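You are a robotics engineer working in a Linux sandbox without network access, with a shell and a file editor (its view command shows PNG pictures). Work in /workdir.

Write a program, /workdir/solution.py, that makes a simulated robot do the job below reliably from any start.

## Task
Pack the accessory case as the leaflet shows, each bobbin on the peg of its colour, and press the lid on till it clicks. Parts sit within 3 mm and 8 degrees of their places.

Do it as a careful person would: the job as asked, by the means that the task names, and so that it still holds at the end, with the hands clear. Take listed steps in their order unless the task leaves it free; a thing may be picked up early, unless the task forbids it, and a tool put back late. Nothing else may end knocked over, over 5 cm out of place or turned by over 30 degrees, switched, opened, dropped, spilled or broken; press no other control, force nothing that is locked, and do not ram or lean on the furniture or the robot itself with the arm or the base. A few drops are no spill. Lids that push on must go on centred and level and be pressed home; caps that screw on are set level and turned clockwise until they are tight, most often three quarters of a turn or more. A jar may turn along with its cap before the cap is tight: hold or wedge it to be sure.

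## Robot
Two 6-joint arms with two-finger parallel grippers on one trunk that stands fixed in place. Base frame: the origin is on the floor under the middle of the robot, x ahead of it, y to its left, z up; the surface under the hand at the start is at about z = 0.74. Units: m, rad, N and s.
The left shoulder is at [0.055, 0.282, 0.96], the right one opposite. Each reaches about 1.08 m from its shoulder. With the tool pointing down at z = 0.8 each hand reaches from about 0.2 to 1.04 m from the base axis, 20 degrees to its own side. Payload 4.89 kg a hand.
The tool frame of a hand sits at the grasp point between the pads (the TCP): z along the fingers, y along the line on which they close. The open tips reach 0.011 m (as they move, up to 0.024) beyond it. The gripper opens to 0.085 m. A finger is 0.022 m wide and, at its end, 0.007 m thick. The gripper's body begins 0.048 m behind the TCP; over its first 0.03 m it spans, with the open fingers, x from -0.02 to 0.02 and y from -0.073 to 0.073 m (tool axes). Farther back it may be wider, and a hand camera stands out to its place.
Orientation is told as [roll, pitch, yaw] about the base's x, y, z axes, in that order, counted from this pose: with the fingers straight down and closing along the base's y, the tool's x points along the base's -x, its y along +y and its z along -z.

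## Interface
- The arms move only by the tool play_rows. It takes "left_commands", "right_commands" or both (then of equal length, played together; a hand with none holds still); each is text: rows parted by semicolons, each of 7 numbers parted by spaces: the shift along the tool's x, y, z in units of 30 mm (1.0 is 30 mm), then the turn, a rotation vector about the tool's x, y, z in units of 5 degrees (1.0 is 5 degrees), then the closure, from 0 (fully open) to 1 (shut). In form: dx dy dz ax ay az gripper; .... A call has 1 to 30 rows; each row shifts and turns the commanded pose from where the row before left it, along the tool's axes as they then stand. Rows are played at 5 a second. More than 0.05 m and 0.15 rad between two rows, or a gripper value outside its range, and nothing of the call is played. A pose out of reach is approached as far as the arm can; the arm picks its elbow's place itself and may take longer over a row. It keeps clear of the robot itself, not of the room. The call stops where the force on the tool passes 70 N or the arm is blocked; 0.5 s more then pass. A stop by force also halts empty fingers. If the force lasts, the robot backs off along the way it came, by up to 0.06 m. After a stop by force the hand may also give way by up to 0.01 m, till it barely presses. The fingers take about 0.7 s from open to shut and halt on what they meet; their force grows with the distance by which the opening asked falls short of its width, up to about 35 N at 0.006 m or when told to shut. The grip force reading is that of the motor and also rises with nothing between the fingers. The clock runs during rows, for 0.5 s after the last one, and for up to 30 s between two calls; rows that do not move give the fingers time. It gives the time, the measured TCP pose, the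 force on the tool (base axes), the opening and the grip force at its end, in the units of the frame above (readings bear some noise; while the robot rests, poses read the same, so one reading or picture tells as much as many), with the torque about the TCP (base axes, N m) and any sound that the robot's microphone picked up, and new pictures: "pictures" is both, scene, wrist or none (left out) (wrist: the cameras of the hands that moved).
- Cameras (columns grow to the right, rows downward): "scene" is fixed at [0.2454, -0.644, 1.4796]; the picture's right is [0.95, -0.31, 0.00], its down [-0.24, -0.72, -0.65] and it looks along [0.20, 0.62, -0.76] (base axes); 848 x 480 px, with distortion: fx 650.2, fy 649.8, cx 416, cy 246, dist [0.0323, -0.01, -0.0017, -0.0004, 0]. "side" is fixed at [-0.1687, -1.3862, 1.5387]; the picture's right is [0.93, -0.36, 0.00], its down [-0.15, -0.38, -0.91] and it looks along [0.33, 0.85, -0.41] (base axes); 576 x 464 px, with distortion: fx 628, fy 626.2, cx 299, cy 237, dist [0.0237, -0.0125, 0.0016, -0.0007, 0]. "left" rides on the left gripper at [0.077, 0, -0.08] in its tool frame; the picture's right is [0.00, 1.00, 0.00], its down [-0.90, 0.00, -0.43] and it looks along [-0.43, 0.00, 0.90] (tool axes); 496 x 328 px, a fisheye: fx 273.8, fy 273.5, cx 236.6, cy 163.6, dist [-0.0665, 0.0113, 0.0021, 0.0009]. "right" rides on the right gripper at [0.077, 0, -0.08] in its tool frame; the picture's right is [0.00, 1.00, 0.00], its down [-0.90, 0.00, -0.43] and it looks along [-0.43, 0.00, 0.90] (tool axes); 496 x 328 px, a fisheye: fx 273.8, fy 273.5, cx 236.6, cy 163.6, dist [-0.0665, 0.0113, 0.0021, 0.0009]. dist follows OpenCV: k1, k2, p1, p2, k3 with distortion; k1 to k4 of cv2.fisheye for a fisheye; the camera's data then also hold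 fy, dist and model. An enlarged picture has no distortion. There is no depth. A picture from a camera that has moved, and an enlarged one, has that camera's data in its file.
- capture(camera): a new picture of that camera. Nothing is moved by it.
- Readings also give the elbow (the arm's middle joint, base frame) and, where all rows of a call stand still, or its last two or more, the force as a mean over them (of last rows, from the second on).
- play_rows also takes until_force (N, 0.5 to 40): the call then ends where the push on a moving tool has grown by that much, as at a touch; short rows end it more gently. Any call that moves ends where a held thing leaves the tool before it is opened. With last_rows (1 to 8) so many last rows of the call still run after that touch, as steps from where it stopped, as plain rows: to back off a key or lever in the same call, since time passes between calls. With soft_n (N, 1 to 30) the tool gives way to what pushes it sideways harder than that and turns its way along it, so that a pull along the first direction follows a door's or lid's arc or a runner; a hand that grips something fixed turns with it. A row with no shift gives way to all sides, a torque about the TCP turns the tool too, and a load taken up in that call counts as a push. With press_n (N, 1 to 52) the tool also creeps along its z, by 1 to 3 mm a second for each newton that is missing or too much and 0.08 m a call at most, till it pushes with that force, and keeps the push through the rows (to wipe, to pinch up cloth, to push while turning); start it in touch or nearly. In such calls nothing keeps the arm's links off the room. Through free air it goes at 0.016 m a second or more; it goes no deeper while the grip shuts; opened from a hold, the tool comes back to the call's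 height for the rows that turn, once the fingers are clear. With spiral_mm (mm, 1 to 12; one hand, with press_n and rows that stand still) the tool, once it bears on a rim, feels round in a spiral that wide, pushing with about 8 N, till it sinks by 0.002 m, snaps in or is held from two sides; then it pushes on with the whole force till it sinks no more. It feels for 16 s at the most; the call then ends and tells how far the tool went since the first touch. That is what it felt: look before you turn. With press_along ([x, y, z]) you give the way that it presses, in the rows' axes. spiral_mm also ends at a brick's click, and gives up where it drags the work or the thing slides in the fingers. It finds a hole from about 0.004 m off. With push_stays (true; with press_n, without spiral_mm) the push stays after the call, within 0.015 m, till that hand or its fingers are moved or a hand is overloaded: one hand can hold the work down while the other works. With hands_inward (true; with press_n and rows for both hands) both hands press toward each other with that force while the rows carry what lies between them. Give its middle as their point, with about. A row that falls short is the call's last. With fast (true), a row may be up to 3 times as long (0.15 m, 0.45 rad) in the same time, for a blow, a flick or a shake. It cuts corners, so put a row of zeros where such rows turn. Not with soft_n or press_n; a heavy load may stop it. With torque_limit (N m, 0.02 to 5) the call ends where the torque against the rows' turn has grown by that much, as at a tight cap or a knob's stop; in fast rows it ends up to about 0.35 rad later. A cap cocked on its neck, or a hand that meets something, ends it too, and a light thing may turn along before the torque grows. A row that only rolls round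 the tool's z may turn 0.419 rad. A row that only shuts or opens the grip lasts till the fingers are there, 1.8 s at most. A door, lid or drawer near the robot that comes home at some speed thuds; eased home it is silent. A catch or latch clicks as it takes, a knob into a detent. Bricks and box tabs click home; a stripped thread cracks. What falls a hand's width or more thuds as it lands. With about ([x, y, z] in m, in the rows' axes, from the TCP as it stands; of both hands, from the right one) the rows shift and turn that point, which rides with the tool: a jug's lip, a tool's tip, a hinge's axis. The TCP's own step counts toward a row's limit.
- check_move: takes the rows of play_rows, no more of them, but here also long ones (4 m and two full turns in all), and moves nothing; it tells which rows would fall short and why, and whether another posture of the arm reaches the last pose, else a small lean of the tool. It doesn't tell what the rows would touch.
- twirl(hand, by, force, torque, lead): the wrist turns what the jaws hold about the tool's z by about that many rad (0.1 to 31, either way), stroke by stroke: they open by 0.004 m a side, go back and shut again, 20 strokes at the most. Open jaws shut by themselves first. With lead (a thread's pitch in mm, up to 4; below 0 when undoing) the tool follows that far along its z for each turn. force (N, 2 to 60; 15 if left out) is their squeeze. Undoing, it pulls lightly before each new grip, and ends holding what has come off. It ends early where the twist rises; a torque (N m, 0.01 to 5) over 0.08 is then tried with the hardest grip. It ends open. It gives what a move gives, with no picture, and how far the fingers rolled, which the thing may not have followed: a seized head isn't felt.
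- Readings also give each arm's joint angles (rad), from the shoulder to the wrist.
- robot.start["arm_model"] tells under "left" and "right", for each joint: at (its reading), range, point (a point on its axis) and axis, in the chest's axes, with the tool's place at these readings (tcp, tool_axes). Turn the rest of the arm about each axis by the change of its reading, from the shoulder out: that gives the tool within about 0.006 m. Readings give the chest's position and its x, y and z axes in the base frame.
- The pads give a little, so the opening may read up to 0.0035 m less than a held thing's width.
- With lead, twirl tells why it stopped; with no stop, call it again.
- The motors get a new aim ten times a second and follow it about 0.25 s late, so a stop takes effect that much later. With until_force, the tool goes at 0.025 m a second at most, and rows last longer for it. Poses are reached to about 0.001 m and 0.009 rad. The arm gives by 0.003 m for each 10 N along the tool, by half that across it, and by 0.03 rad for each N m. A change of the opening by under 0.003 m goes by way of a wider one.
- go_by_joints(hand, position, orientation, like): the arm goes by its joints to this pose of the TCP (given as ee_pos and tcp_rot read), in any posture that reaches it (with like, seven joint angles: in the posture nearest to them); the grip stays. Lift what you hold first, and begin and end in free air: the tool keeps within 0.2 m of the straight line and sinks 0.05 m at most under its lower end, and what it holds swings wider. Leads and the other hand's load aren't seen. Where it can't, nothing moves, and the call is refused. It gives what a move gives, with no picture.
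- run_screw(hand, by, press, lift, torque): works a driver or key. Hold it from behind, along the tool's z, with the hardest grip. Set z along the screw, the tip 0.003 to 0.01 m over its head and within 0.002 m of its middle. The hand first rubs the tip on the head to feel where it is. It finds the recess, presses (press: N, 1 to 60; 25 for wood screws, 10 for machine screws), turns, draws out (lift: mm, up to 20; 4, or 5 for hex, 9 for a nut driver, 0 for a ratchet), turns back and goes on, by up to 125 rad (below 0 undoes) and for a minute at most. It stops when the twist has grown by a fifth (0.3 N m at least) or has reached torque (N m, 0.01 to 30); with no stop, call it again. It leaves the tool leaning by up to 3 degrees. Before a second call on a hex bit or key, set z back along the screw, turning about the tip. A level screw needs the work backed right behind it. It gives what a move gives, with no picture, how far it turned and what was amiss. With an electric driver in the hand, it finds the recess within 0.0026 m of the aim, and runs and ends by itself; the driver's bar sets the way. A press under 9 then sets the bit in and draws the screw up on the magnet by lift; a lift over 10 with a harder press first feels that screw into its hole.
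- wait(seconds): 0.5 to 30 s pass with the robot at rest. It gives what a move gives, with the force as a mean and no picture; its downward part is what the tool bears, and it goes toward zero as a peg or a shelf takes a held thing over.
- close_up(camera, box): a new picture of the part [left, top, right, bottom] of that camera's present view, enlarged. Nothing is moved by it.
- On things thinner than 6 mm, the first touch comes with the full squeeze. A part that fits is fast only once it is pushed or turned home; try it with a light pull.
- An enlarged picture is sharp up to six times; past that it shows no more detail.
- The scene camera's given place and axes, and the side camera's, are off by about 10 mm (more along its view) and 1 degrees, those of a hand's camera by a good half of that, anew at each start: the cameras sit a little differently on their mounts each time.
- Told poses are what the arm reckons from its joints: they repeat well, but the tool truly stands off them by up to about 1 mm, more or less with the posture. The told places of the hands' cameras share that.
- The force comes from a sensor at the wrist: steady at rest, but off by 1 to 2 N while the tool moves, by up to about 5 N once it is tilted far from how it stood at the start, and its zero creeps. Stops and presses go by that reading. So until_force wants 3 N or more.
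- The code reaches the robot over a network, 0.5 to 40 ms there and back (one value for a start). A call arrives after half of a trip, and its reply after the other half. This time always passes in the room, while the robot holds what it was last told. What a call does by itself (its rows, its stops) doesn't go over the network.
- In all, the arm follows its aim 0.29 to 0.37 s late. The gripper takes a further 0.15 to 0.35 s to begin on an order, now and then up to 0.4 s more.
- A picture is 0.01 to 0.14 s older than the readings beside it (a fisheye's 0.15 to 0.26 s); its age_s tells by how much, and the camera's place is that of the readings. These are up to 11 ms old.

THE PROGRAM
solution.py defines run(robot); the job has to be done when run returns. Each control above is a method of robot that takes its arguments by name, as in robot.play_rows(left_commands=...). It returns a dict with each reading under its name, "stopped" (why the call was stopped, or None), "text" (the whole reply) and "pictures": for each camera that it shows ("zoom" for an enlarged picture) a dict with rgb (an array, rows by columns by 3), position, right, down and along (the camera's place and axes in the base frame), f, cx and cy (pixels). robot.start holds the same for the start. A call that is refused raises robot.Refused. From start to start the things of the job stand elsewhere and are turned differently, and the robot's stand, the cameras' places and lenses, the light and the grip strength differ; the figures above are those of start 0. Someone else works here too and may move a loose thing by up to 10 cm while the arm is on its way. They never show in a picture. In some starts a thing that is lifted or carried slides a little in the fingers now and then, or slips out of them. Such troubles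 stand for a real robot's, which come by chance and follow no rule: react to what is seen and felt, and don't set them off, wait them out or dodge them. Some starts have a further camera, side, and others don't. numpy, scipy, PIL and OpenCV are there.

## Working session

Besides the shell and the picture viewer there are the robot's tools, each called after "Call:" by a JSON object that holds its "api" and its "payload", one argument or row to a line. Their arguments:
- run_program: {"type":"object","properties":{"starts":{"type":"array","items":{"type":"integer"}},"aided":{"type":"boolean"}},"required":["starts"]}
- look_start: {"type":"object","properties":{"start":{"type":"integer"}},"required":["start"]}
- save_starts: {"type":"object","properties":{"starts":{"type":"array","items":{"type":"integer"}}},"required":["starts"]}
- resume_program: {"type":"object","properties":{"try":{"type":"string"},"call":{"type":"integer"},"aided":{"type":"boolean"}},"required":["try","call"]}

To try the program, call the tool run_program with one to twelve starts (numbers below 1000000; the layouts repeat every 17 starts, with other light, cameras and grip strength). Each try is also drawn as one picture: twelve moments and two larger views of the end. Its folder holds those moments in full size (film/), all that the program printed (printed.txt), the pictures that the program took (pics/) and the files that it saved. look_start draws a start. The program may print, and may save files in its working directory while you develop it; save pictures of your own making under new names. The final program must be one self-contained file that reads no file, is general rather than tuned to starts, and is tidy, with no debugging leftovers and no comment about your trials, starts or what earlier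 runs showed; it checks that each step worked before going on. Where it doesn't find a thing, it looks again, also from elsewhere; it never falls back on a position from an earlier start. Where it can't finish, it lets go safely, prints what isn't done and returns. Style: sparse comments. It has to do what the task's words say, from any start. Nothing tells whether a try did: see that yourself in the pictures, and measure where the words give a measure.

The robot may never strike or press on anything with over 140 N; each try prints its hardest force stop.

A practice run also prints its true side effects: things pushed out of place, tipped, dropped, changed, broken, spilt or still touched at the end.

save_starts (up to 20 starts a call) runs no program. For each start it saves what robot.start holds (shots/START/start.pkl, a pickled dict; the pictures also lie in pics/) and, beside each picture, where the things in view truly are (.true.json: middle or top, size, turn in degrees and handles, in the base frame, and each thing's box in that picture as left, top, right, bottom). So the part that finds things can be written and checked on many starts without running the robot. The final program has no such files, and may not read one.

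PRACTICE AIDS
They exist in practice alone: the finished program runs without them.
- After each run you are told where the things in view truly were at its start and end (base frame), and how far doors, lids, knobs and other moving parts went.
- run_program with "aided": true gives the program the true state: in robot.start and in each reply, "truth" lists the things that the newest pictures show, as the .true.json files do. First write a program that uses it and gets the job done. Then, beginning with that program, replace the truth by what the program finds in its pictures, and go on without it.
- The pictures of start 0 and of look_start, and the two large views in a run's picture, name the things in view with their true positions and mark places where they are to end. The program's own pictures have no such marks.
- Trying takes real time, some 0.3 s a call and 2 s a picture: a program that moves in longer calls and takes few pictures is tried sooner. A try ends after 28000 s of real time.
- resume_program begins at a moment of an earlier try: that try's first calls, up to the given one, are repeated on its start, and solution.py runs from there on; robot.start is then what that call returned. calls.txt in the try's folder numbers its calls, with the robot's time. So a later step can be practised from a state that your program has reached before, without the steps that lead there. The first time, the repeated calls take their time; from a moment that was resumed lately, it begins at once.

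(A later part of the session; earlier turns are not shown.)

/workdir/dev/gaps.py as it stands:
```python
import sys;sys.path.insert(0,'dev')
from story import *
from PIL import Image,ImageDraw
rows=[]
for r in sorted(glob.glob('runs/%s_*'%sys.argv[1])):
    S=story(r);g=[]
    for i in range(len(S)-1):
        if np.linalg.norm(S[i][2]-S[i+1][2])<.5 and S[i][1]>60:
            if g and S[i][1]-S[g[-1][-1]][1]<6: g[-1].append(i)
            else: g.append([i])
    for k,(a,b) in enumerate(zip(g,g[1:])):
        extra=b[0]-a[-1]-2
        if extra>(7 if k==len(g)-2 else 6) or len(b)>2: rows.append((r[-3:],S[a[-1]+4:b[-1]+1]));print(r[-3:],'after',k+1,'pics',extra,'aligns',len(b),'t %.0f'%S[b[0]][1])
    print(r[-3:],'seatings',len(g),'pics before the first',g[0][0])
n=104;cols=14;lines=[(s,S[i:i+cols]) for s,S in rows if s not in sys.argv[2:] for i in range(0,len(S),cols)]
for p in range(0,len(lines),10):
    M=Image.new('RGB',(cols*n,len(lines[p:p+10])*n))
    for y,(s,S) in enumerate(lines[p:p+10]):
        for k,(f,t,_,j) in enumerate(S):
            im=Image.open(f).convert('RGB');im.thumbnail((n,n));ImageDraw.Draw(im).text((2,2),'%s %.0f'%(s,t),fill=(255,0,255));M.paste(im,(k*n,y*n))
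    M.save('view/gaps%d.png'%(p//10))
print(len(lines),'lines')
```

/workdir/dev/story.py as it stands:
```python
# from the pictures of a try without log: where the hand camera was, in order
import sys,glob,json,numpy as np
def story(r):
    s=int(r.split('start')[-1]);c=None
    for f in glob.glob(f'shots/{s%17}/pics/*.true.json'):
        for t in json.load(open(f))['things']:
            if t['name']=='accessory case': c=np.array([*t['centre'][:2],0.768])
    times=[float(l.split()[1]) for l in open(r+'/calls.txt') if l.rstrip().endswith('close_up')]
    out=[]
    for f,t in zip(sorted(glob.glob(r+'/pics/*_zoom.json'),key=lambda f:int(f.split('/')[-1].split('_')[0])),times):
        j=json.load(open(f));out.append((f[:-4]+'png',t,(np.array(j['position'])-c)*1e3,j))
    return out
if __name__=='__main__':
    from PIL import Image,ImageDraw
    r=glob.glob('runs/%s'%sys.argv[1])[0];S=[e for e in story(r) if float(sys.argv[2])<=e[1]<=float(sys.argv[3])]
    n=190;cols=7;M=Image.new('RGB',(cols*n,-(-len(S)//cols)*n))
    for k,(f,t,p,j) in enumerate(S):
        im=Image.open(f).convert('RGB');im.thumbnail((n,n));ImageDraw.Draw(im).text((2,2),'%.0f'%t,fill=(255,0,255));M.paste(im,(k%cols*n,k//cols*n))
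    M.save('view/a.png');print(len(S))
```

View /workdir/view/gaps0.png

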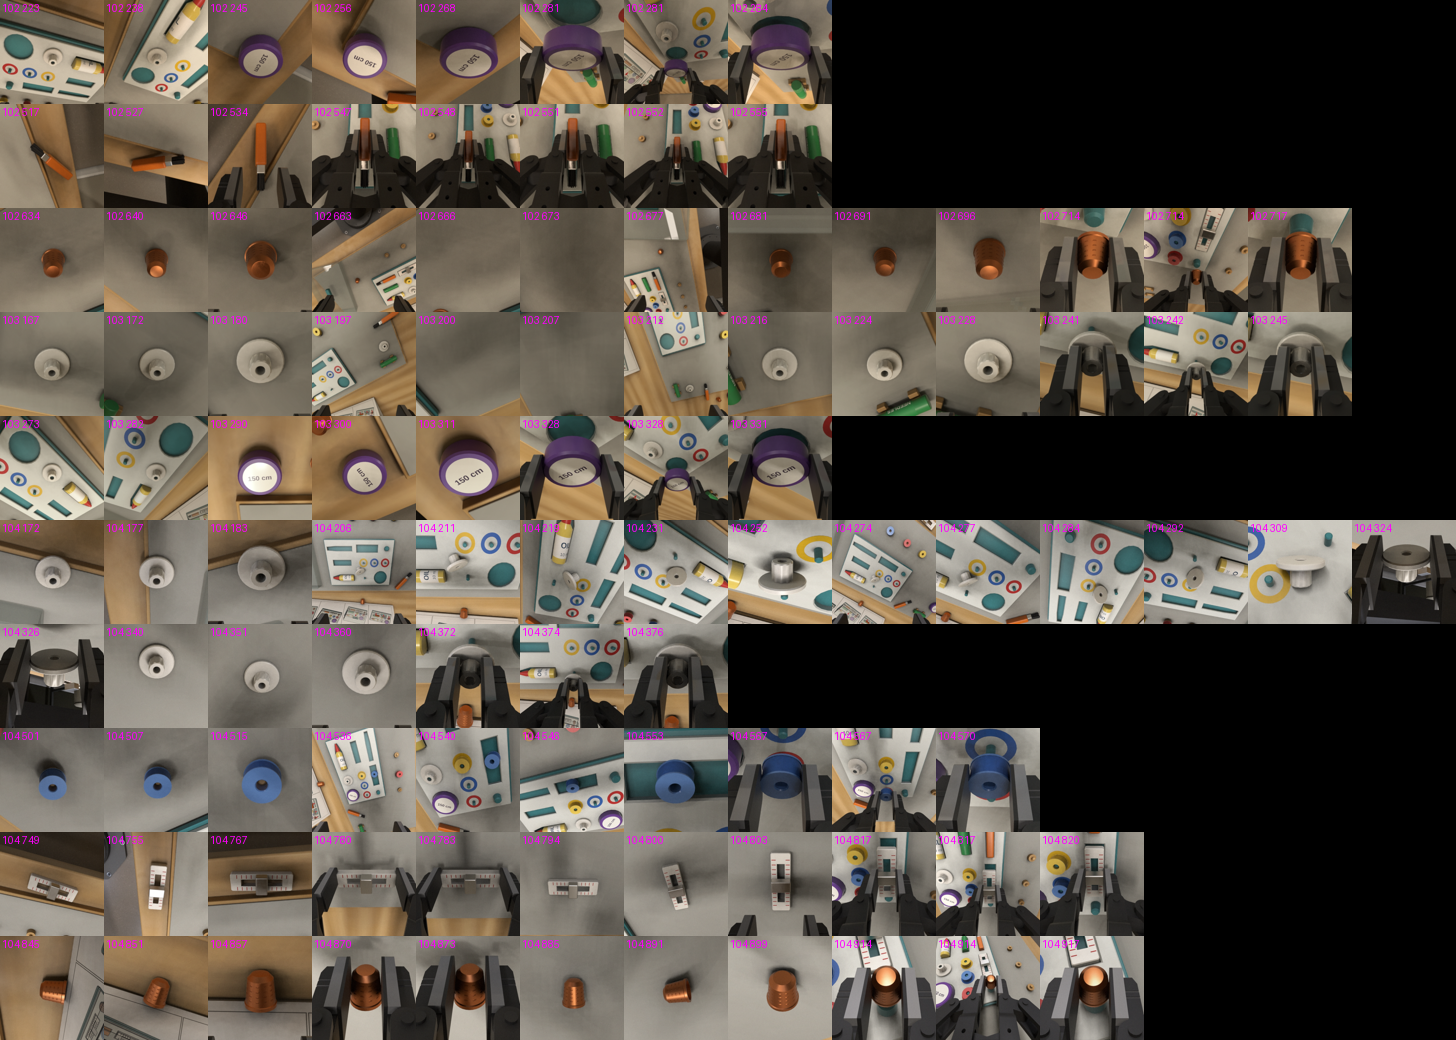

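View /workdir/view/gaps1.png

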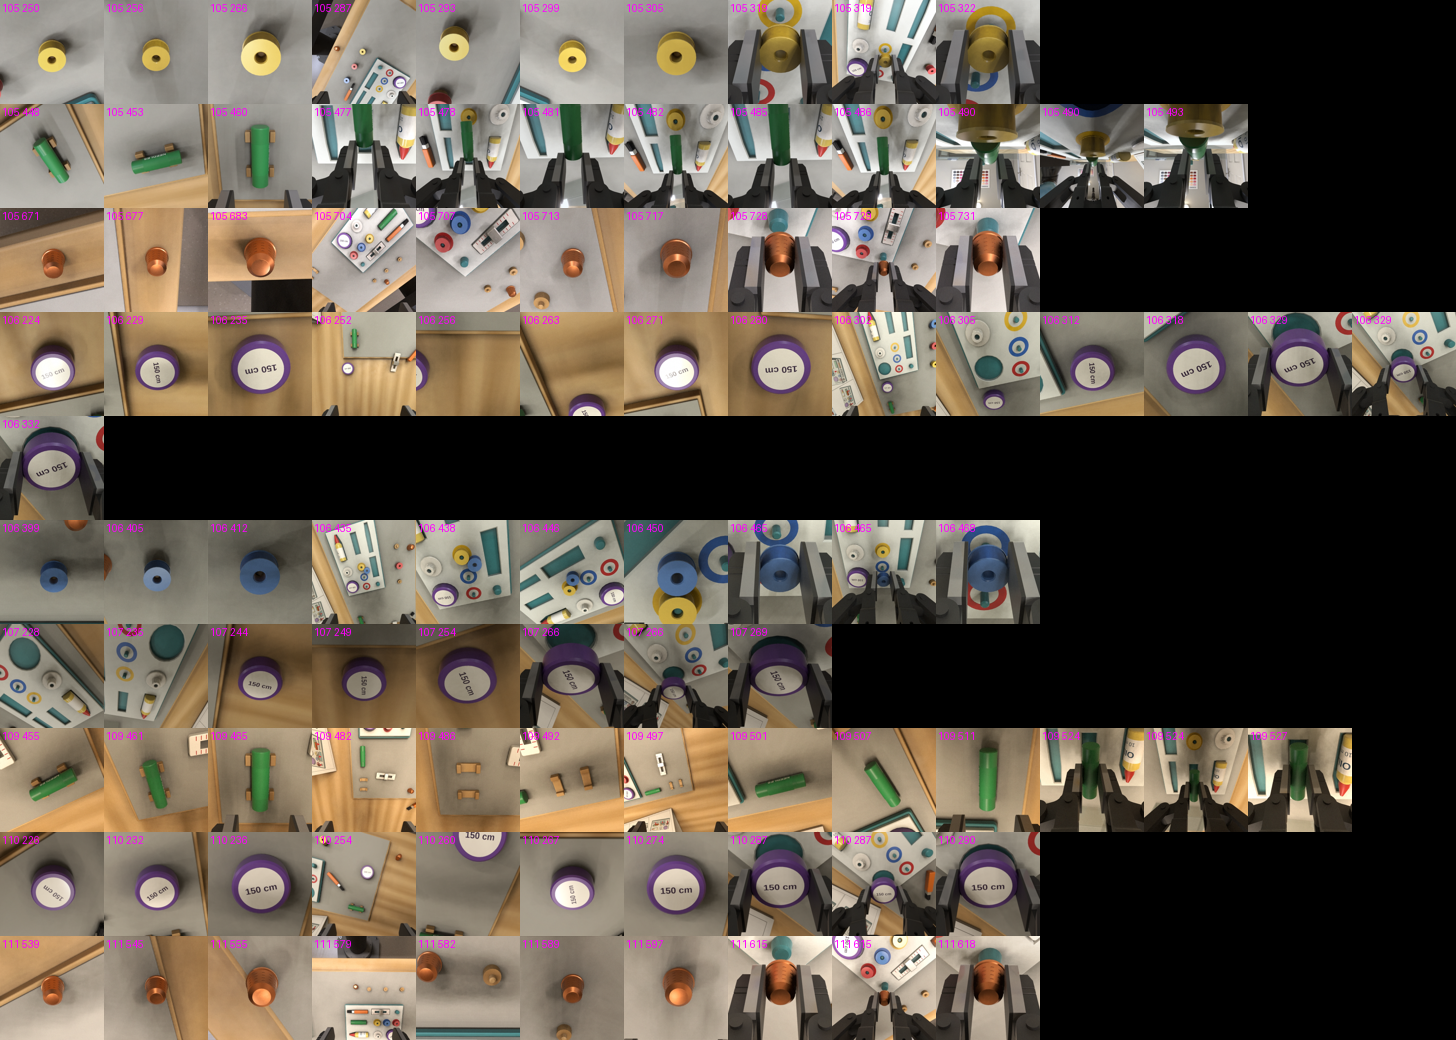

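View /workdir/view/gaps2.png

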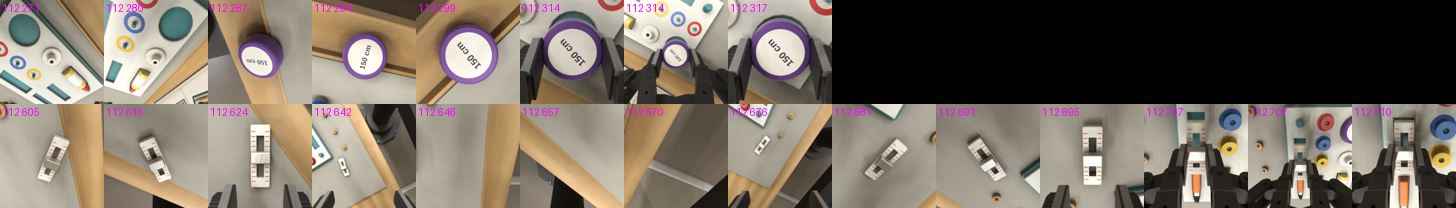

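```bash
cd /workdir; python dev/story.py 019_start111 620 690
```

```text
11
```

View /workdir/view/a.png

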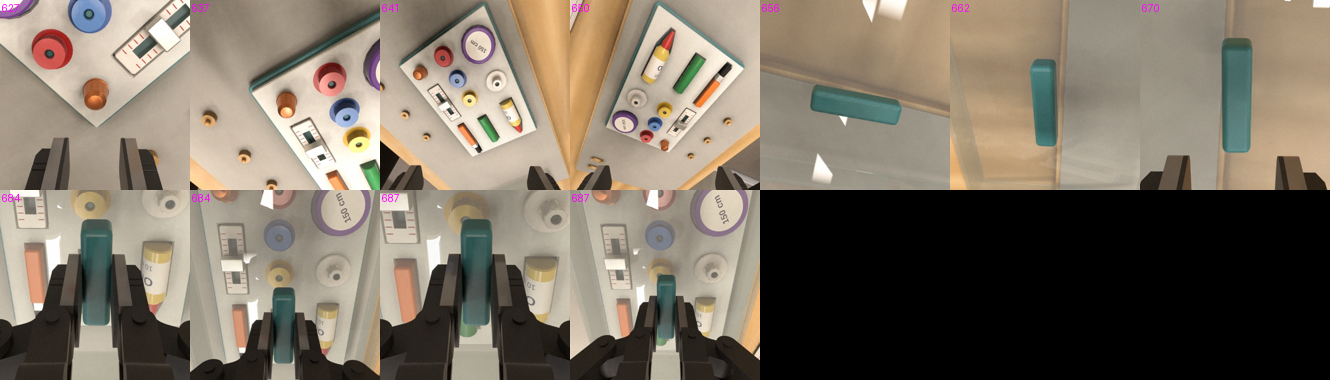

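Call:
{"api": "run_program", "payload": {
  "starts": [113,114,115,116,117,7315,24680,91357,250003,481516,700021,987654]
}}

```text
start 113: the program ran to its end; ended at 675 s after 396 calls; force stops 0; side effects: none; picture: runs/020_start113/film.png
truly, at the start (base frame, m): plastic bobbin middle [0.39, 0.045, 0.767], turned -90.0 degrees; plastic bobbin middle [0.39, -0.015, 0.767], turned -90.0 degrees; plastic bobbin middle [0.39, 0.105, 0.767], turned -90.0 degrees; spool stopper middle [0.303, 0.151, 0.748], turned -58.0 degrees; copper thimble middle [0.35, 0.009, 0.763], turned -97.0 degrees; tape measure middle [0.497, 0.334, 0.755], turned -49.0 degrees; oil dropper middle [0.363, 0.249, 0.789], turned 174.0 degrees; needle tube middle [0.58, 0.255, 0.765], turned 127.0 degrees; buttonhole slide middle [0.423, 0.231, 0.761], turned -112.0 degrees; cleaning brush middle [0.496, 0.203, 0.76], turned -38.0 degrees; case lid middle [0.413, -0.276, 0.777], turned -37.0 degrees; accessory case middle [0.52, 0.005, 0.767], turned -90.0 degrees; accessory board middle [0.475, 0.005, 0.753], turned -90.0 degrees; accessory leaflet middle [0.752, 0.036, 0.873], turned -94.0 degrees
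truly, at the end (base frame, m): plastic bobbin middle [0.514, 0.089, 0.774], turned -79.0 degrees; plastic bobbin middle [0.514, 0.053, 0.774], turned 11.0 degrees; plastic bobbin middle [0.514, 0.017, 0.774], turned -16.0 degrees; spool stopper middle [0.564, 0.021, 0.776], turned 135.0 degrees; copper thimble middle [0.472, 0.089, 0.778], turned -2.0 degrees; tape measure middle [0.564, 0.077, 0.77], turned -51.0 degrees; oil dropper middle [0.566, -0.053, 0.772], turned -180.0 degrees; needle tube middle [0.514, -0.053, 0.77], turned 0.0 degrees; buttonhole slide middle [0.472, 0.029, 0.77], turned 90.0 degrees; cleaning brush middle [0.472, -0.057, 0.769], turned -91.0 degrees; case lid middle [0.52, 0.005, 0.786], turned -90.0 degrees

start 114: the program ran to its end; ended at 685 s after 407 calls; force stops 0; side effects: none; picture: runs/020_start114/film.png
truly, at the start (base frame, m): plastic bobbin middle [0.34, 0.045, 0.767], turned -90.0 degrees; plastic bobbin middle [0.34, -0.015, 0.767], turned -90.0 degrees; plastic bobbin middle [0.34, 0.105, 0.767], turned -90.0 degrees; spool stopper middle [0.247, -0.115, 0.748], turned -175.0 degrees; copper thimble middle [0.263, 0.159, 0.75], turned -175.0 degrees; tape measure middle [0.284, 0.227, 0.761], turned -158.0 degrees; oil dropper middle [0.278, 0.021, 0.789], turned 142.0 degrees; needle tube middle [0.53, 0.255, 0.765], turned 136.0 degrees; buttonhole slide middle [0.529, 0.34, 0.748], turned 29.0 degrees; cleaning brush middle [0.273, 0.085, 0.76], turned -31.0 degrees; case lid middle [0.402, -0.248, 0.777], turned -87.0 degrees; accessory leaflet middle [0.708, 0.058, 0.873], turned -93.0 degrees; accessory case middle [0.47, 0.005, 0.767], turned -90.0 degrees; accessory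 board middle [0.425, 0.005, 0.753], turned -90.0 degrees
truly, at the end (base frame, m): plastic bobbin middle [0.464, 0.089, 0.774], turned -31.0 degrees; plastic bobbin middle [0.464, 0.053, 0.774], turned 57.0 degrees; plastic bobbin middle [0.464, 0.017, 0.774], turned -68.0 degrees; spool stopper middle [0.514, 0.021, 0.776], turned -150.0 degrees; copper thimble middle [0.422, 0.089, 0.778], turned -77.0 degrees; tape measure middle [0.514, 0.077, 0.77], turned 141.0 degrees; oil dropper middle [0.514, -0.053, 0.772], turned 177.0 degrees; needle tube middle [0.464, -0.053, 0.77], turned 180.0 degrees; buttonhole slide middle [0.423, 0.029, 0.77], turned 90.0 degrees; cleaning brush middle [0.422, -0.058, 0.769], turned -90.0 degrees; case lid middle [0.47, 0.005, 0.786], turned 90.0 degrees

start 115: the program ran to its end; ended at 706 s after 414 calls; force stops 0; side effects: none; picture: runs/020_start115/film.png
truly, at the start (base frame, m): plastic bobbin middle [0.44, 0.045, 0.767], turned -90.0 degrees; plastic bobbin middle [0.44, -0.015, 0.767], turned -90.0 degrees; plastic bobbin middle [0.44, 0.105, 0.767], turned -90.0 degrees; spool stopper middle [0.521, 0.161, 0.761], turned 159.0 degrees; copper thimble middle [0.47, 0.18, 0.763], turned -105.0 degrees; tape measure middle [0.394, 0.234, 0.761], turned 21.0 degrees; oil dropper middle [0.386, 0.115, 0.789], turned 40.0 degrees; needle tube middle [0.63, 0.255, 0.765], turned 124.0 degrees; buttonhole slide middle [0.477, 0.266, 0.761], turned -179.0 degrees; cleaning brush middle [0.696, 0.313, 0.755], turned 29.0 degrees; case lid middle [0.458, -0.27, 0.776], turned 22.0 degrees; accessory case middle [0.57, 0.005, 0.767], turned -90.0 degrees; accessory board middle [0.525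, 0.005, 0.753], turned -90.0 degrees; accessory leaflet middle [0.844, -0.045, 0.873], turned -77.0 degrees
truly, at the end (base frame, m): plastic bobbin middle [0.563, 0.089, 0.774], turned -91.0 degrees; plastic bobbin middle [0.563, 0.053, 0.774], turned 172.0 degrees; plastic bobbin middle [0.563, 0.017, 0.774], turned -15.0 degrees; spool stopper middle [0.614, 0.02, 0.776], turned -139.0 degrees; copper thimble middle [0.521, 0.089, 0.778], turned -118.0 degrees; tape measure middle [0.614, 0.077, 0.77], turned 138.0 degrees; oil dropper middle [0.615, -0.054, 0.772], turned -179.0 degrees; needle tube middle [0.563, -0.053, 0.77], turned -167.0 degrees; buttonhole slide middle [0.522, 0.029, 0.77], turned -90.0 degrees; cleaning brush middle [0.522, -0.058, 0.769], turned -89.0 degrees; case lid middle [0.569, 0.004, 0.786], turned -90.0 degrees

start 116: the program ran to its end; ended at 722 s after 418 calls; force stops 0; side effects: none; picture: runs/020_start116/film.png
truly, at the start (base frame, m): plastic bobbin middle [0.39, -0.005, 0.767], turned -90.0 degrees; plastic bobbin middle [0.39, -0.065, 0.767], turned -90.0 degrees; plastic bobbin middle [0.39, 0.055, 0.767], turned -90.0 degrees; spool stopper middle [0.543, -0.194, 0.761], turned -43.0 degrees; copper thimble middle [0.482, 0.302, 0.75], turned -140.0 degrees; tape measure middle [0.377, 0.311, 0.748], turned -149.0 degrees; oil dropper middle [0.67, 0.248, 0.776], turned 156.0 degrees; needle tube middle [0.58, 0.205, 0.765], turned 127.0 degrees; buttonhole slide middle [0.353, -0.133, 0.761], turned 140.0 degrees; cleaning brush middle [0.335, 0.098, 0.76], turned -67.0 degrees; case lid middle [0.387, -0.291, 0.775], turned -87.0 degrees; accessory leaflet middle [0.76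, -0.175, 0.873], turned -88.0 degrees; accessory case middle [0.52, -0.045, 0.767], turned -90.0 degrees; accessory board middle [0.475, -0.045, 0.753], turned -90.0 degrees
truly, at the end (base frame, m): plastic bobbin middle [0.514, 0.039, 0.774], turned -84.0 degrees; plastic bobbin middle [0.514, 0.003, 0.774], turned 133.0 degrees; plastic bobbin middle [0.514, -0.033, 0.774], turned -43.0 degrees; spool stopper middle [0.564, -0.029, 0.776], turned 75.0 degrees; copper thimble middle [0.472, 0.039, 0.778], turned -42.0 degrees; tape measure middle [0.564, 0.027, 0.77], turned 126.0 degrees; oil dropper middle [0.562, -0.103, 0.772], turned -180.0 degrees; needle tube middle [0.514, -0.102, 0.77], turned 180.0 degrees; buttonhole slide middle [0.472, -0.021, 0.77], turned -90.0 degrees; cleaning brush middle [0.472, -0.107, 0.769], turned -90.0 degrees; case lid middle [0.52, -0.045, 0.786], turned -90.0 degrees

start 117: the program ran to its end; ended at 868 s after 488 calls; force stops 0; side effects: none; picture: runs/020_start117/film.png
truly, at the start (base frame, m): plastic bobbin middle [0.54, 0.045, 0.767], turned -90.0 degrees; plastic bobbin middle [0.54, -0.015, 0.767], turned -90.0 degrees; plastic bobbin middle [0.54, 0.105, 0.767], turned -90.0 degrees; spool stopper middle [0.467, 0.017, 0.757], turned 121.0 degrees; copper thimble middle [0.687, 0.357, 0.75], turned -150.0 degrees; tape measure middle [0.467, 0.297, 0.758], turned 102.0 degrees; oil dropper middle [0.477, 0.119, 0.789], turned -120.0 degrees; needle tube middle [0.73, 0.255, 0.765], turned 155.0 degrees; buttonhole slide middle [0.551, 0.186, 0.761], turned -118.0 degrees; cleaning brush middle [0.788, -0.011, 0.746], turned -98.0 degrees; case lid middle [0.644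, -0.262, 0.777], turned 176.0 degrees; accessory case middle [0.67, 0.005, 0.767], turned -90.0 degrees; accessory board middle [0.625, 0.005, 0.753], turned -90.0 degrees; accessory leaflet middle [0.944, 0.045, 0.873], turned -94.0 degrees
truly, at the end (base frame, m): plastic bobbin middle [0.664, 0.089, 0.774], turned -53.0 degrees; plastic bobbin middle [0.664, 0.053, 0.774], turned -84.0 degrees; plastic bobbin middle [0.664, 0.017, 0.774], turned -70.0 degrees; spool stopper middle [0.714, 0.021, 0.776], turned -15.0 degrees; copper thimble middle [0.622, 0.089, 0.778], turned -45.0 degrees; tape measure middle [0.714, 0.077, 0.77], turned -16.0 degrees; oil dropper middle [0.714, -0.053, 0.772], turned 0.0 degrees; needle tube middle [0.664, -0.053, 0.77], turned -180.0 degrees; buttonhole slide middle [0.622, 0.029, 0.77], turned 90.0 degrees; cleaning brush middle [0.622, -0.057, 0.769], turned -90.0 degrees; case lid middle [0.67, 0.005, 0.786], turned 90.0 degrees

start 7315: the program ran to its end; ended at 677 s after 396 calls; force stops 0; side effects: none; picture: runs/020_start7315/film.png
truly, at the start (base frame, m): plastic bobbin middle [0.54, -0.005, 0.767], turned -90.0 degrees; plastic bobbin middle [0.54, -0.065, 0.767], turned -90.0 degrees; plastic bobbin middle [0.54, 0.055, 0.767], turned -90.0 degrees; spool stopper middle [0.493, -0.125, 0.761], turned 18.0 degrees; copper thimble middle [0.451, 0.249, 0.75], turned 44.0 degrees; tape measure middle [0.645, 0.301, 0.748], turned 90.0 degrees; oil dropper middle [0.715, 0.284, 0.776], turned -167.0 degrees; needle tube middle [0.73, 0.205, 0.765], turned 121.0 degrees; buttonhole slide middle [0.554, 0.234, 0.761], turned 146.0 degrees; cleaning brush middle [0.518,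 0.125, 0.76], turned 172.0 degrees; case lid middle [0.555, -0.284, 0.777], turned -175.0 degrees; accessory case middle [0.67, -0.045, 0.767], turned -90.0 degrees; accessory board middle [0.625, -0.045, 0.753], turned -90.0 degrees
truly, at the end (base frame, m): plastic bobbin middle [0.664, 0.039, 0.774], turned -45.0 degrees; plastic bobbin middle [0.664, 0.003, 0.774], turned -12.0 degrees; plastic bobbin middle [0.664, -0.033, 0.774], turned -106.0 degrees; spool stopper middle [0.714, -0.029, 0.776], turned 41.0 degrees; copper thimble middle [0.622, 0.039, 0.778], turned 1.0 degrees; tape measure middle [0.714, 0.027, 0.77], turned 90.0 degrees; oil dropper middle [0.714, -0.102, 0.772], turned 0.0 degrees; needle tube middle [0.664, -0.103, 0.77], turned -180.0 degrees; buttonhole slide middle [0.622, -0.021, 0.77], turned -89.0 degrees; cleaning brush middle [0.623, -0.107, 0.769], turned -90.0 degrees; case lid middle [0.67, -0.045, 0.786], turned -90.0 degrees

start 24680: the program ran to its end; ended at 690 s after 393 calls; force stops 0; side effects: none; picture: runs/020_start24680/film.png
truly, at the start (base frame, m): plastic bobbin middle [0.44, 0.045, 0.767], turned -90.0 degrees; plastic bobbin middle [0.44, -0.015, 0.767], turned -90.0 degrees; plastic bobbin middle [0.44, 0.105, 0.767], turned -90.0 degrees; spool stopper middle [0.521, 0.161, 0.761], turned 159.0 degrees; copper thimble middle [0.47, 0.18, 0.763], turned -105.0 degrees; tape measure middle [0.394, 0.234, 0.761], turned 21.0 degrees; oil dropper middle [0.386, 0.115, 0.789], turned 40.0 degrees; needle tube middle [0.63, 0.255, 0.765], turned 124.0 degrees; buttonhole slide middle [0.477, 0.266, 0.761], turned -179.0 degrees; cleaning brush middle [0.696, 0.313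, 0.755], turned 29.0 degrees; case lid middle [0.458, -0.27, 0.776], turned 22.0 degrees; accessory case middle [0.57, 0.005, 0.767], turned -90.0 degrees; accessory leaflet middle [0.844, -0.045, 0.873], turned -77.0 degrees; accessory board middle [0.525, 0.005, 0.753], turned -90.0 degrees
truly, at the end (base frame, m): plastic bobbin middle [0.564, 0.089, 0.774], turned 13.0 degrees; plastic bobbin middle [0.564, 0.053, 0.774], turned 168.0 degrees; plastic bobbin middle [0.564, 0.017, 0.774], turned 36.0 degrees; spool stopper middle [0.614, 0.021, 0.776], turned 98.0 degrees; copper thimble middle [0.522, 0.089, 0.778], turned 41.0 degrees; tape measure middle [0.614, 0.076, 0.77], turned 156.0 degrees; oil dropper middle [0.612, -0.053, 0.772], turned -180.0 degrees; needle tube middle [0.564, -0.053, 0.77], turned 0.0 degrees; buttonhole slide middle [0.523, 0.029, 0.77], turned -90.0 degrees; cleaning brush middle [0.522, -0.057, 0.769], turned -89.0 degrees; case lid middle [0.57, 0.005, 0.786], turned -90.0 degrees

start 91357: the program ran to its end; ended at 692 s after 414 calls; force stops 0; side effects: none; picture: runs/020_start91357/film.png
truly, at the start (base frame, m): plastic bobbin middle [0.49, -0.055, 0.767], turned -90.0 degrees; plastic bobbin middle [0.49, -0.115, 0.767], turned -90.0 degrees; plastic bobbin middle [0.49, 0.005, 0.767], turned -90.0 degrees; spool stopper middle [0.457, -0.231, 0.761], turned 19.0 degrees; copper thimble middle [0.645, 0.26, 0.748], turned 168.0 degrees; tape measure middle [0.411, 0.226, 0.755], turned -53.0 degrees; oil dropper middle [0.41, 0.143, 0.776], turned 147.0 degrees; needle tube middle [0.68, 0.155, 0.765], turned 150.0 degrees; buttonhole slide middle [0.413, 0.027, 0.758],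 turned -6.0 degrees; cleaning brush middle [0.574, 0.206, 0.76], turned -117.0 degrees; case lid middle [0.528, -0.367, 0.775], turned 178.0 degrees; accessory case middle [0.62, -0.095, 0.767], turned -90.0 degrees; accessory board middle [0.575, -0.095, 0.753], turned -90.0 degrees; accessory leaflet middle [0.867, -0.004, 0.873], turned -91.0 degrees
truly, at the end (base frame, m): plastic bobbin middle [0.615, -0.011, 0.774], turned 153.0 degrees; plastic bobbin middle [0.614, -0.047, 0.774], turned -124.0 degrees; plastic bobbin middle [0.615, -0.083, 0.774], turned -39.0 degrees; spool stopper middle [0.664, -0.079, 0.776], turned 6.0 degrees; copper thimble middle [0.572, -0.011, 0.778], turned -67.0 degrees; tape measure middle [0.665, -0.023, 0.77], turned -83.0 degrees; oil dropper middle [0.664, -0.153, 0.772], turned 1.0 degrees; needle tube middle [0.614, -0.153, 0.77], turned 0.0 degrees; buttonhole slide middle [0.573, -0.071, 0.77], turned -91.0 degrees; cleaning brush middle [0.572, -0.157, 0.769], turned -90.0 degrees; case lid middle [0.62, -0.095, 0.786], turned -90.0 degrees

start 250003: the program ran to its end; ended at 743 s after 427 calls; force stops 0; side effects: none; picture: runs/020_start250003/film.png
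truly, at the start (base frame, m): plastic bobbin middle [0.44, 0.095, 0.767], turned -90.0 degrees; plastic bobbin middle [0.44, 0.035, 0.767], turned -90.0 degrees; plastic bobbin middle [0.44, 0.155, 0.767], turned -90.0 degrees; spool stopper middle [0.61, 0.22, 0.761], turned -21.0 degrees; copper thimble middle [0.464, 0.407, 0.75], turned 136.0 degrees; tape measure middle [0.403, 0.399, 0.748], turned 4.0 degrees; oil dropper middle [0.461, 0.217, 0.789], turned -29.0 degrees; needle tube middle [0.63, 0.305, 0.765], turned 160.0 degrees; buttonhole slide middle [0.396, 0.257, 0.761], turned 28.0 degrees; cleaning brush middle [0.515, 0.346, 0.76], turned -91.0 degrees; case lid middle [0.546, -0.207, 0.777], turned -105.0 degrees; accessory case middle [0.57, 0.055, 0.767], turned -90.0 degrees; accessory board middle [0.525, 0.055, 0.753], turned -90.0 degrees; accessory leaflet middle [0.826, -0.026, 0.873], turned -94.0 degrees
truly, at the end (base frame, m): plastic bobbin middle [0.564, 0.139, 0.774], turned -90.0 degrees; plastic bobbin middle [0.564, 0.103, 0.774], turned -77.0 degrees; plastic bobbin middle [0.564, 0.067, 0.774], turned -68.0 degrees; spool stopper middle [0.614, 0.071, 0.776], turned -4.0 degrees; copper thimble middle [0.522, 0.139, 0.778], turned 141.0 degrees; tape measure middle [0.614, 0.126, 0.77], turned -57.0 degrees; oil dropper middle [0.613, -0.002, 0.772], turned 0.0 degrees; needle tube middle [0.563, -0.003, 0.77], turned 0.0 degrees; buttonhole slide middle [0.523, 0.079, 0.77], turned -90.0 degrees; cleaning brush middle [0.523, -0.006, 0.769], turned -90.0 degrees; case lid middle [0.57, 0.055, 0.786], turned -90.0 degrees

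start 481516: the program ran to its end; ended at 905 s after 500 calls; force stops 0; side effects: none; picture: runs/020_start481516/film.png
truly, at the start (base frame, m): plastic bobbin middle [0.39, 0.045, 0.767], turned -90.0 degrees; plastic bobbin middle [0.39, -0.015, 0.767], turned -90.0 degrees; plastic bobbin middle [0.39, 0.105, 0.767], turned -90.0 degrees; spool stopper middle [0.346, -0.063, 0.761], turned 177.0 degrees; copper thimble middle [0.367, 0.357, 0.75], turned 66.0 degrees; tape measure middle [0.5, 0.268, 0.761], turned 110.0 degrees; oil dropper middle [0.613, 0.348, 0.776], turned -165.0 degrees; needle tube middle [0.58, 0.255, 0.765], turned 149.0 degrees; buttonhole slide middle [0.312, 0.021, 0.757], turned 115.0 degrees; cleaning brush middle [0.504, 0.164, 0.76], turned 55.0 degrees; case lid middle [0.442, -0.252, 0.777], turned 147.0 degrees; accessory case middle [0.52, 0.005, 0.767], turned -90.0 degrees; accessory leaflet middle [0.775, -0.041, 0.873], turned -80.0 degrees; accessory board middle [0.475, 0.005, 0.753], turned -90.0 degrees
truly, at the end (base frame, m): plastic bobbin middle [0.514, 0.089, 0.774], turned -73.0 degrees; plastic bobbin middle [0.514, 0.054, 0.774], turned 138.0 degrees; plastic bobbin middle [0.514, 0.018, 0.774], turned -47.0 degrees; spool stopper middle [0.564, 0.021, 0.776], turned -127.0 degrees; copper thimble middle [0.472, 0.09, 0.778], turned 30.0 degrees; tape measure middle [0.564, 0.078, 0.77], turned 175.0 degrees; oil dropper middle [0.564, -0.052, 0.772], turned -180.0 degrees; needle tube middle [0.514, -0.052, 0.77], turned -179.0 degrees; buttonhole slide middle [0.472, 0.029, 0.77], turned -90.0 degrees; cleaning brush middle [0.472, -0.057, 0.769], turned -90.0 degrees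; case lid middle [0.52, 0.006, 0.786], turned 90.0 degrees

start 700021: the program ran to its end; ended at 713 s after 398 calls; force stops 0; side effects: none; picture: runs/020_start700021/film.png
truly, at the start (base frame, m): plastic bobbin middle [0.34, 0.045, 0.767], turned -90.0 degrees; plastic bobbin middle [0.34, -0.015, 0.767], turned -90.0 degrees; plastic bobbin middle [0.34, 0.105, 0.767], turned -90.0 degrees; spool stopper middle [0.247, -0.115, 0.748], turned -175.0 degrees; copper thimble middle [0.263, 0.159, 0.75], turned -175.0 degrees; tape measure middle [0.284, 0.227, 0.761], turned -158.0 degrees; oil dropper middle [0.278, 0.021, 0.789], turned 142.0 degrees; needle tube middle [0.53, 0.255, 0.765], turned 136.0 degrees; buttonhole slide middle [0.529, 0.34, 0.748], turned 29.0 degrees; cleaning brush middle [0.273, 0.085, 0.76], turned -31.0 degrees; case lid middle [0.402, -0.248, 0.777], turned -87.0 degrees; accessory leaflet middle [0.708, 0.058, 0.873], turned -93.0 degrees; accessory case middle [0.47, 0.005, 0.767], turned -90.0 degrees; accessory board middle [0.425, 0.005, 0.753], turned -90.0 degrees
truly, at the end (base frame, m): plastic bobbin middle [0.465, 0.089, 0.774], turned 13.0 degrees; plastic bobbin middle [0.464, 0.053, 0.774], turned 51.0 degrees; plastic bobbin middle [0.464, 0.017, 0.774], turned 22.0 degrees; spool stopper middle [0.514, 0.021, 0.776], turned -169.0 degrees; copper thimble middle [0.422, 0.089, 0.778], turned -77.0 degrees; tape measure middle [0.515, 0.077, 0.77], turned 145.0 degrees; oil dropper middle [0.513, -0.055, 0.772], turned 0.0 degrees; needle tube middle [0.463, -0.053, 0.77], turned 0.0 degrees; buttonhole slide middle [0.423, 0.029, 0.77], turned 90.0 degrees; cleaning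 brush middle [0.422, -0.057, 0.769], turned -90.0 degrees; case lid middle [0.47, 0.005, 0.786], turned -90.0 degrees

start 987654: the program ran to its end; ended at 674 s after 399 calls; force stops 0; side effects: none; picture: runs/020_start987654/film.png
truly, at the start (base frame, m): plastic bobbin middle [0.54, -0.005, 0.767], turned -90.0 degrees; plastic bobbin middle [0.54, -0.065, 0.767], turned -90.0 degrees; plastic bobbin middle [0.54, 0.055, 0.767], turned -90.0 degrees; spool stopper middle [0.493, -0.125, 0.761], turned 18.0 degrees; copper thimble middle [0.451, 0.249, 0.75], turned 44.0 degrees; tape measure middle [0.645, 0.301, 0.748], turned 90.0 degrees; oil dropper middle [0.715, 0.284, 0.776], turned -167.0 degrees; needle tube middle [0.73, 0.205, 0.765], turned 121.0 degrees; buttonhole slide middle [0.554, 0.234, 0.761], turned 146.0 degrees; cleaning brush middle [0.518, 0.125, 0.76], turned 172.0 degrees; case lid middle [0.555, -0.284, 0.777], turned -175.0 degrees; accessory case middle [0.67, -0.045, 0.767], turned -90.0 degrees; accessory board middle [0.625, -0.045, 0.753], turned -90.0 degrees; accessory leaflet middle [0.936, -0.025, 0.873], turned -80.0 degrees
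truly, at the end (base frame, m): plastic bobbin middle [0.664, 0.039, 0.774], turned -53.0 degrees; plastic bobbin middle [0.664, 0.003, 0.774], turned -82.0 degrees; plastic bobbin middle [0.664, -0.033, 0.774], turned -48.0 degrees; spool stopper middle [0.714, -0.029, 0.776], turned -82.0 degrees; copper thimble middle [0.622, 0.039, 0.778], turned -5.0 degrees; tape measure middle [0.715, 0.027, 0.77], turned 81.0 degrees; oil dropper middle [0.713, -0.102, 0.772], turned 0.0 degrees; needle tube middle [0.664, -0.103, 0.77], turned 180.0 degrees; buttonhole slide middle [0.622, -0.021, 0.77], turned -90.0 degrees; cleaning brush middle [0.622, -0.107, 0.769], turned -90.0 degrees; case lid middle [0.67, -0.045, 0.786], turned -90.0 degrees
```

```bash
cd /workdir; for r in runs/020_*; do echo -n "$(wc -c < $r/printed.txt) "; done; echo; sed -i 's/<-60/<-160/g; s/+60/+160/g' dev/final_sheet.py; python dev/final_sheet.py 020; rm -f view/gaps*.png; sed -i 's/rows.append((r\[-3:\]/rows.append((r.split("start")[-1]/; s/print(r\[-3:\]/print(r.split("start")[-1]/g' dev/gaps.py; python dev/gaps.py 020
```

```text
0 0 0 0 0 0 0 0 0 0 0 0 
113 seatings 11 pics before the first 21
114 after 7 pics 5 aligns 3 t 474
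114 after 10 pics 9 aligns 2 t 664
114 seatings 11 pics before the first 21
115 after 7 pics 9 aligns 2 t 532
115 seatings 11 pics before the first 21
116 after 9 pics 12 aligns 2 t 637
116 seatings 11 pics before the first 21
117 after 7 pics 14 aligns 3 t 680
117 seatings 11 pics before the first 36
24680 seatings 11 pics before the first 21
250003 after 2 pics 12 aligns 2 t 303
250003 seatings 11 pics before the first 21
481516 after 1 pics 10 aligns 2 t 229
481516 after 2 pics 12 aligns 2 t 334
481516 after 8 pics 14 aligns 2 t 741
481516 seatings 11 pics before the first 21
700021 seatings 11 pics before the first 21
7315 after 2 pics 7 aligns 2 t 257
7315 seatings 11 pics before the first 21
91357 after 2 pics 9 aligns 2 t 272
91357 seatings 11 pics before the first 21
987654 after 2 pics 7 aligns 2 t 257
987654 seatings 11 pics before the first 21
14 lines
```

View /workdir/view/final_020.png

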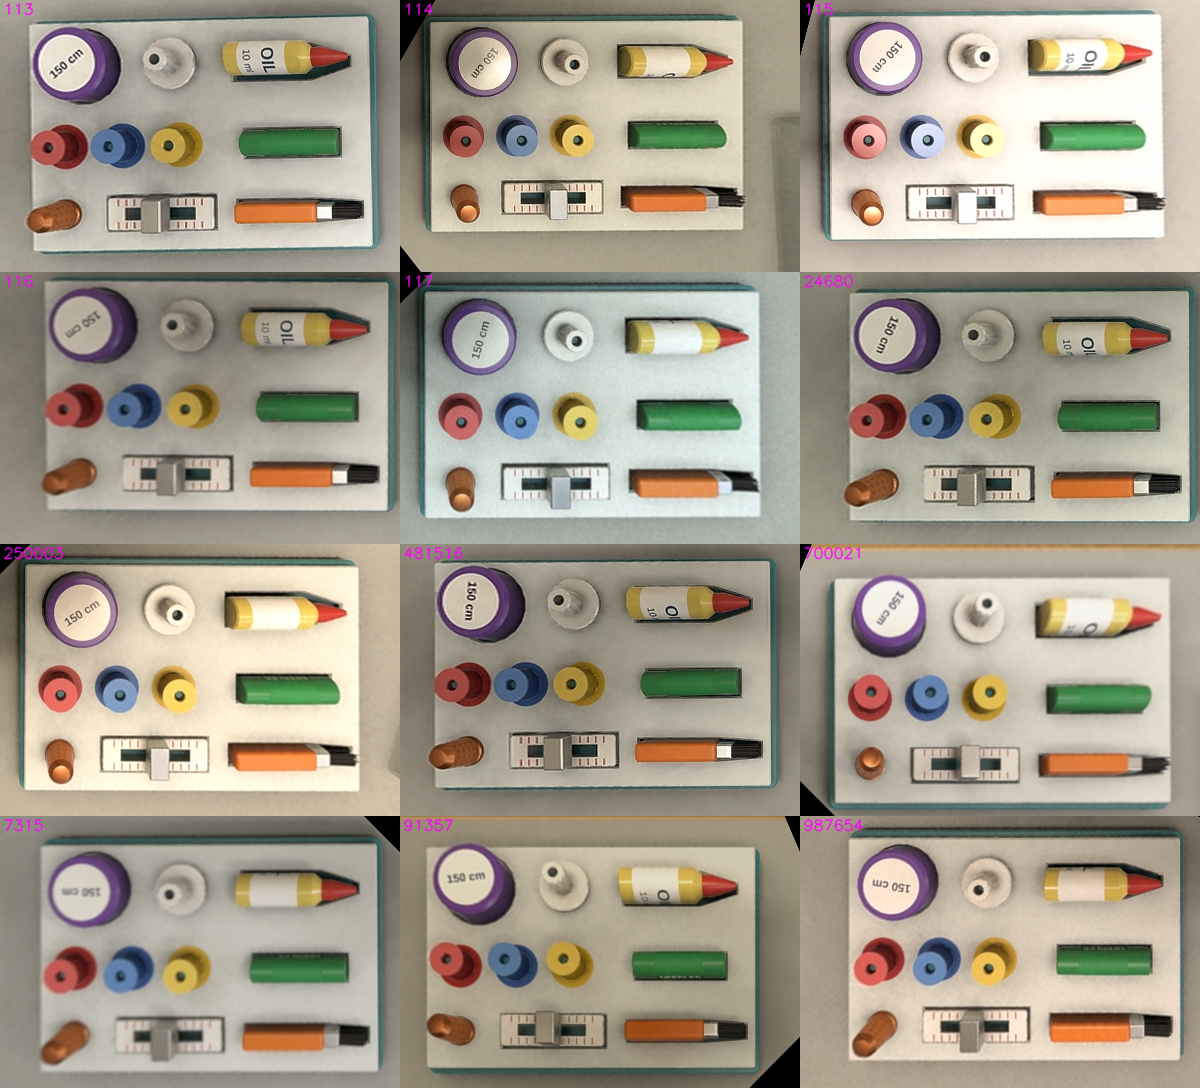

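View /workdir/view/gaps0.png

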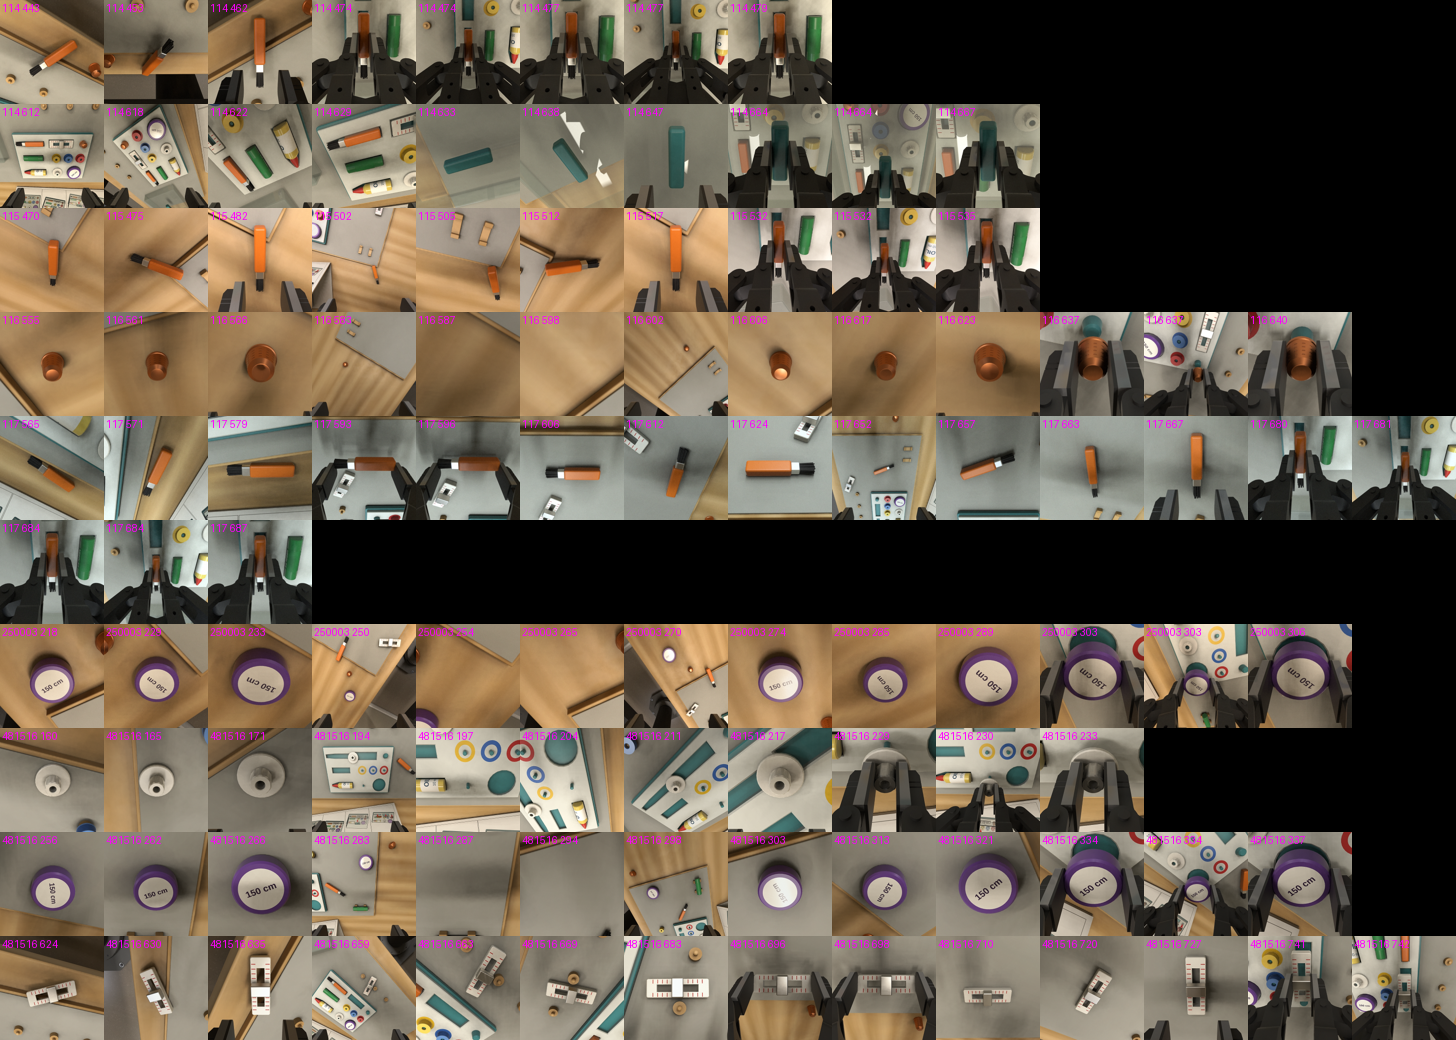

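```bash
cd /workdir && md5sum solution.py && wc -l solution.py && ls view | tail -20 && ls
```

```text
8fdf845caa04cde8ed61ec29ed33cf5b  solution.py
1766 solution.py
a.png
b.png
b1.png
b2.png
b3.png
c.png
final_019.png
final_020.png
gaps0.png
gaps1.png
m0.png
m1.png
m2.png
all_truth.txt
build.py
dev
lm.py
mont.py
pics
runs
shots
solution.py
src
start0
view
```

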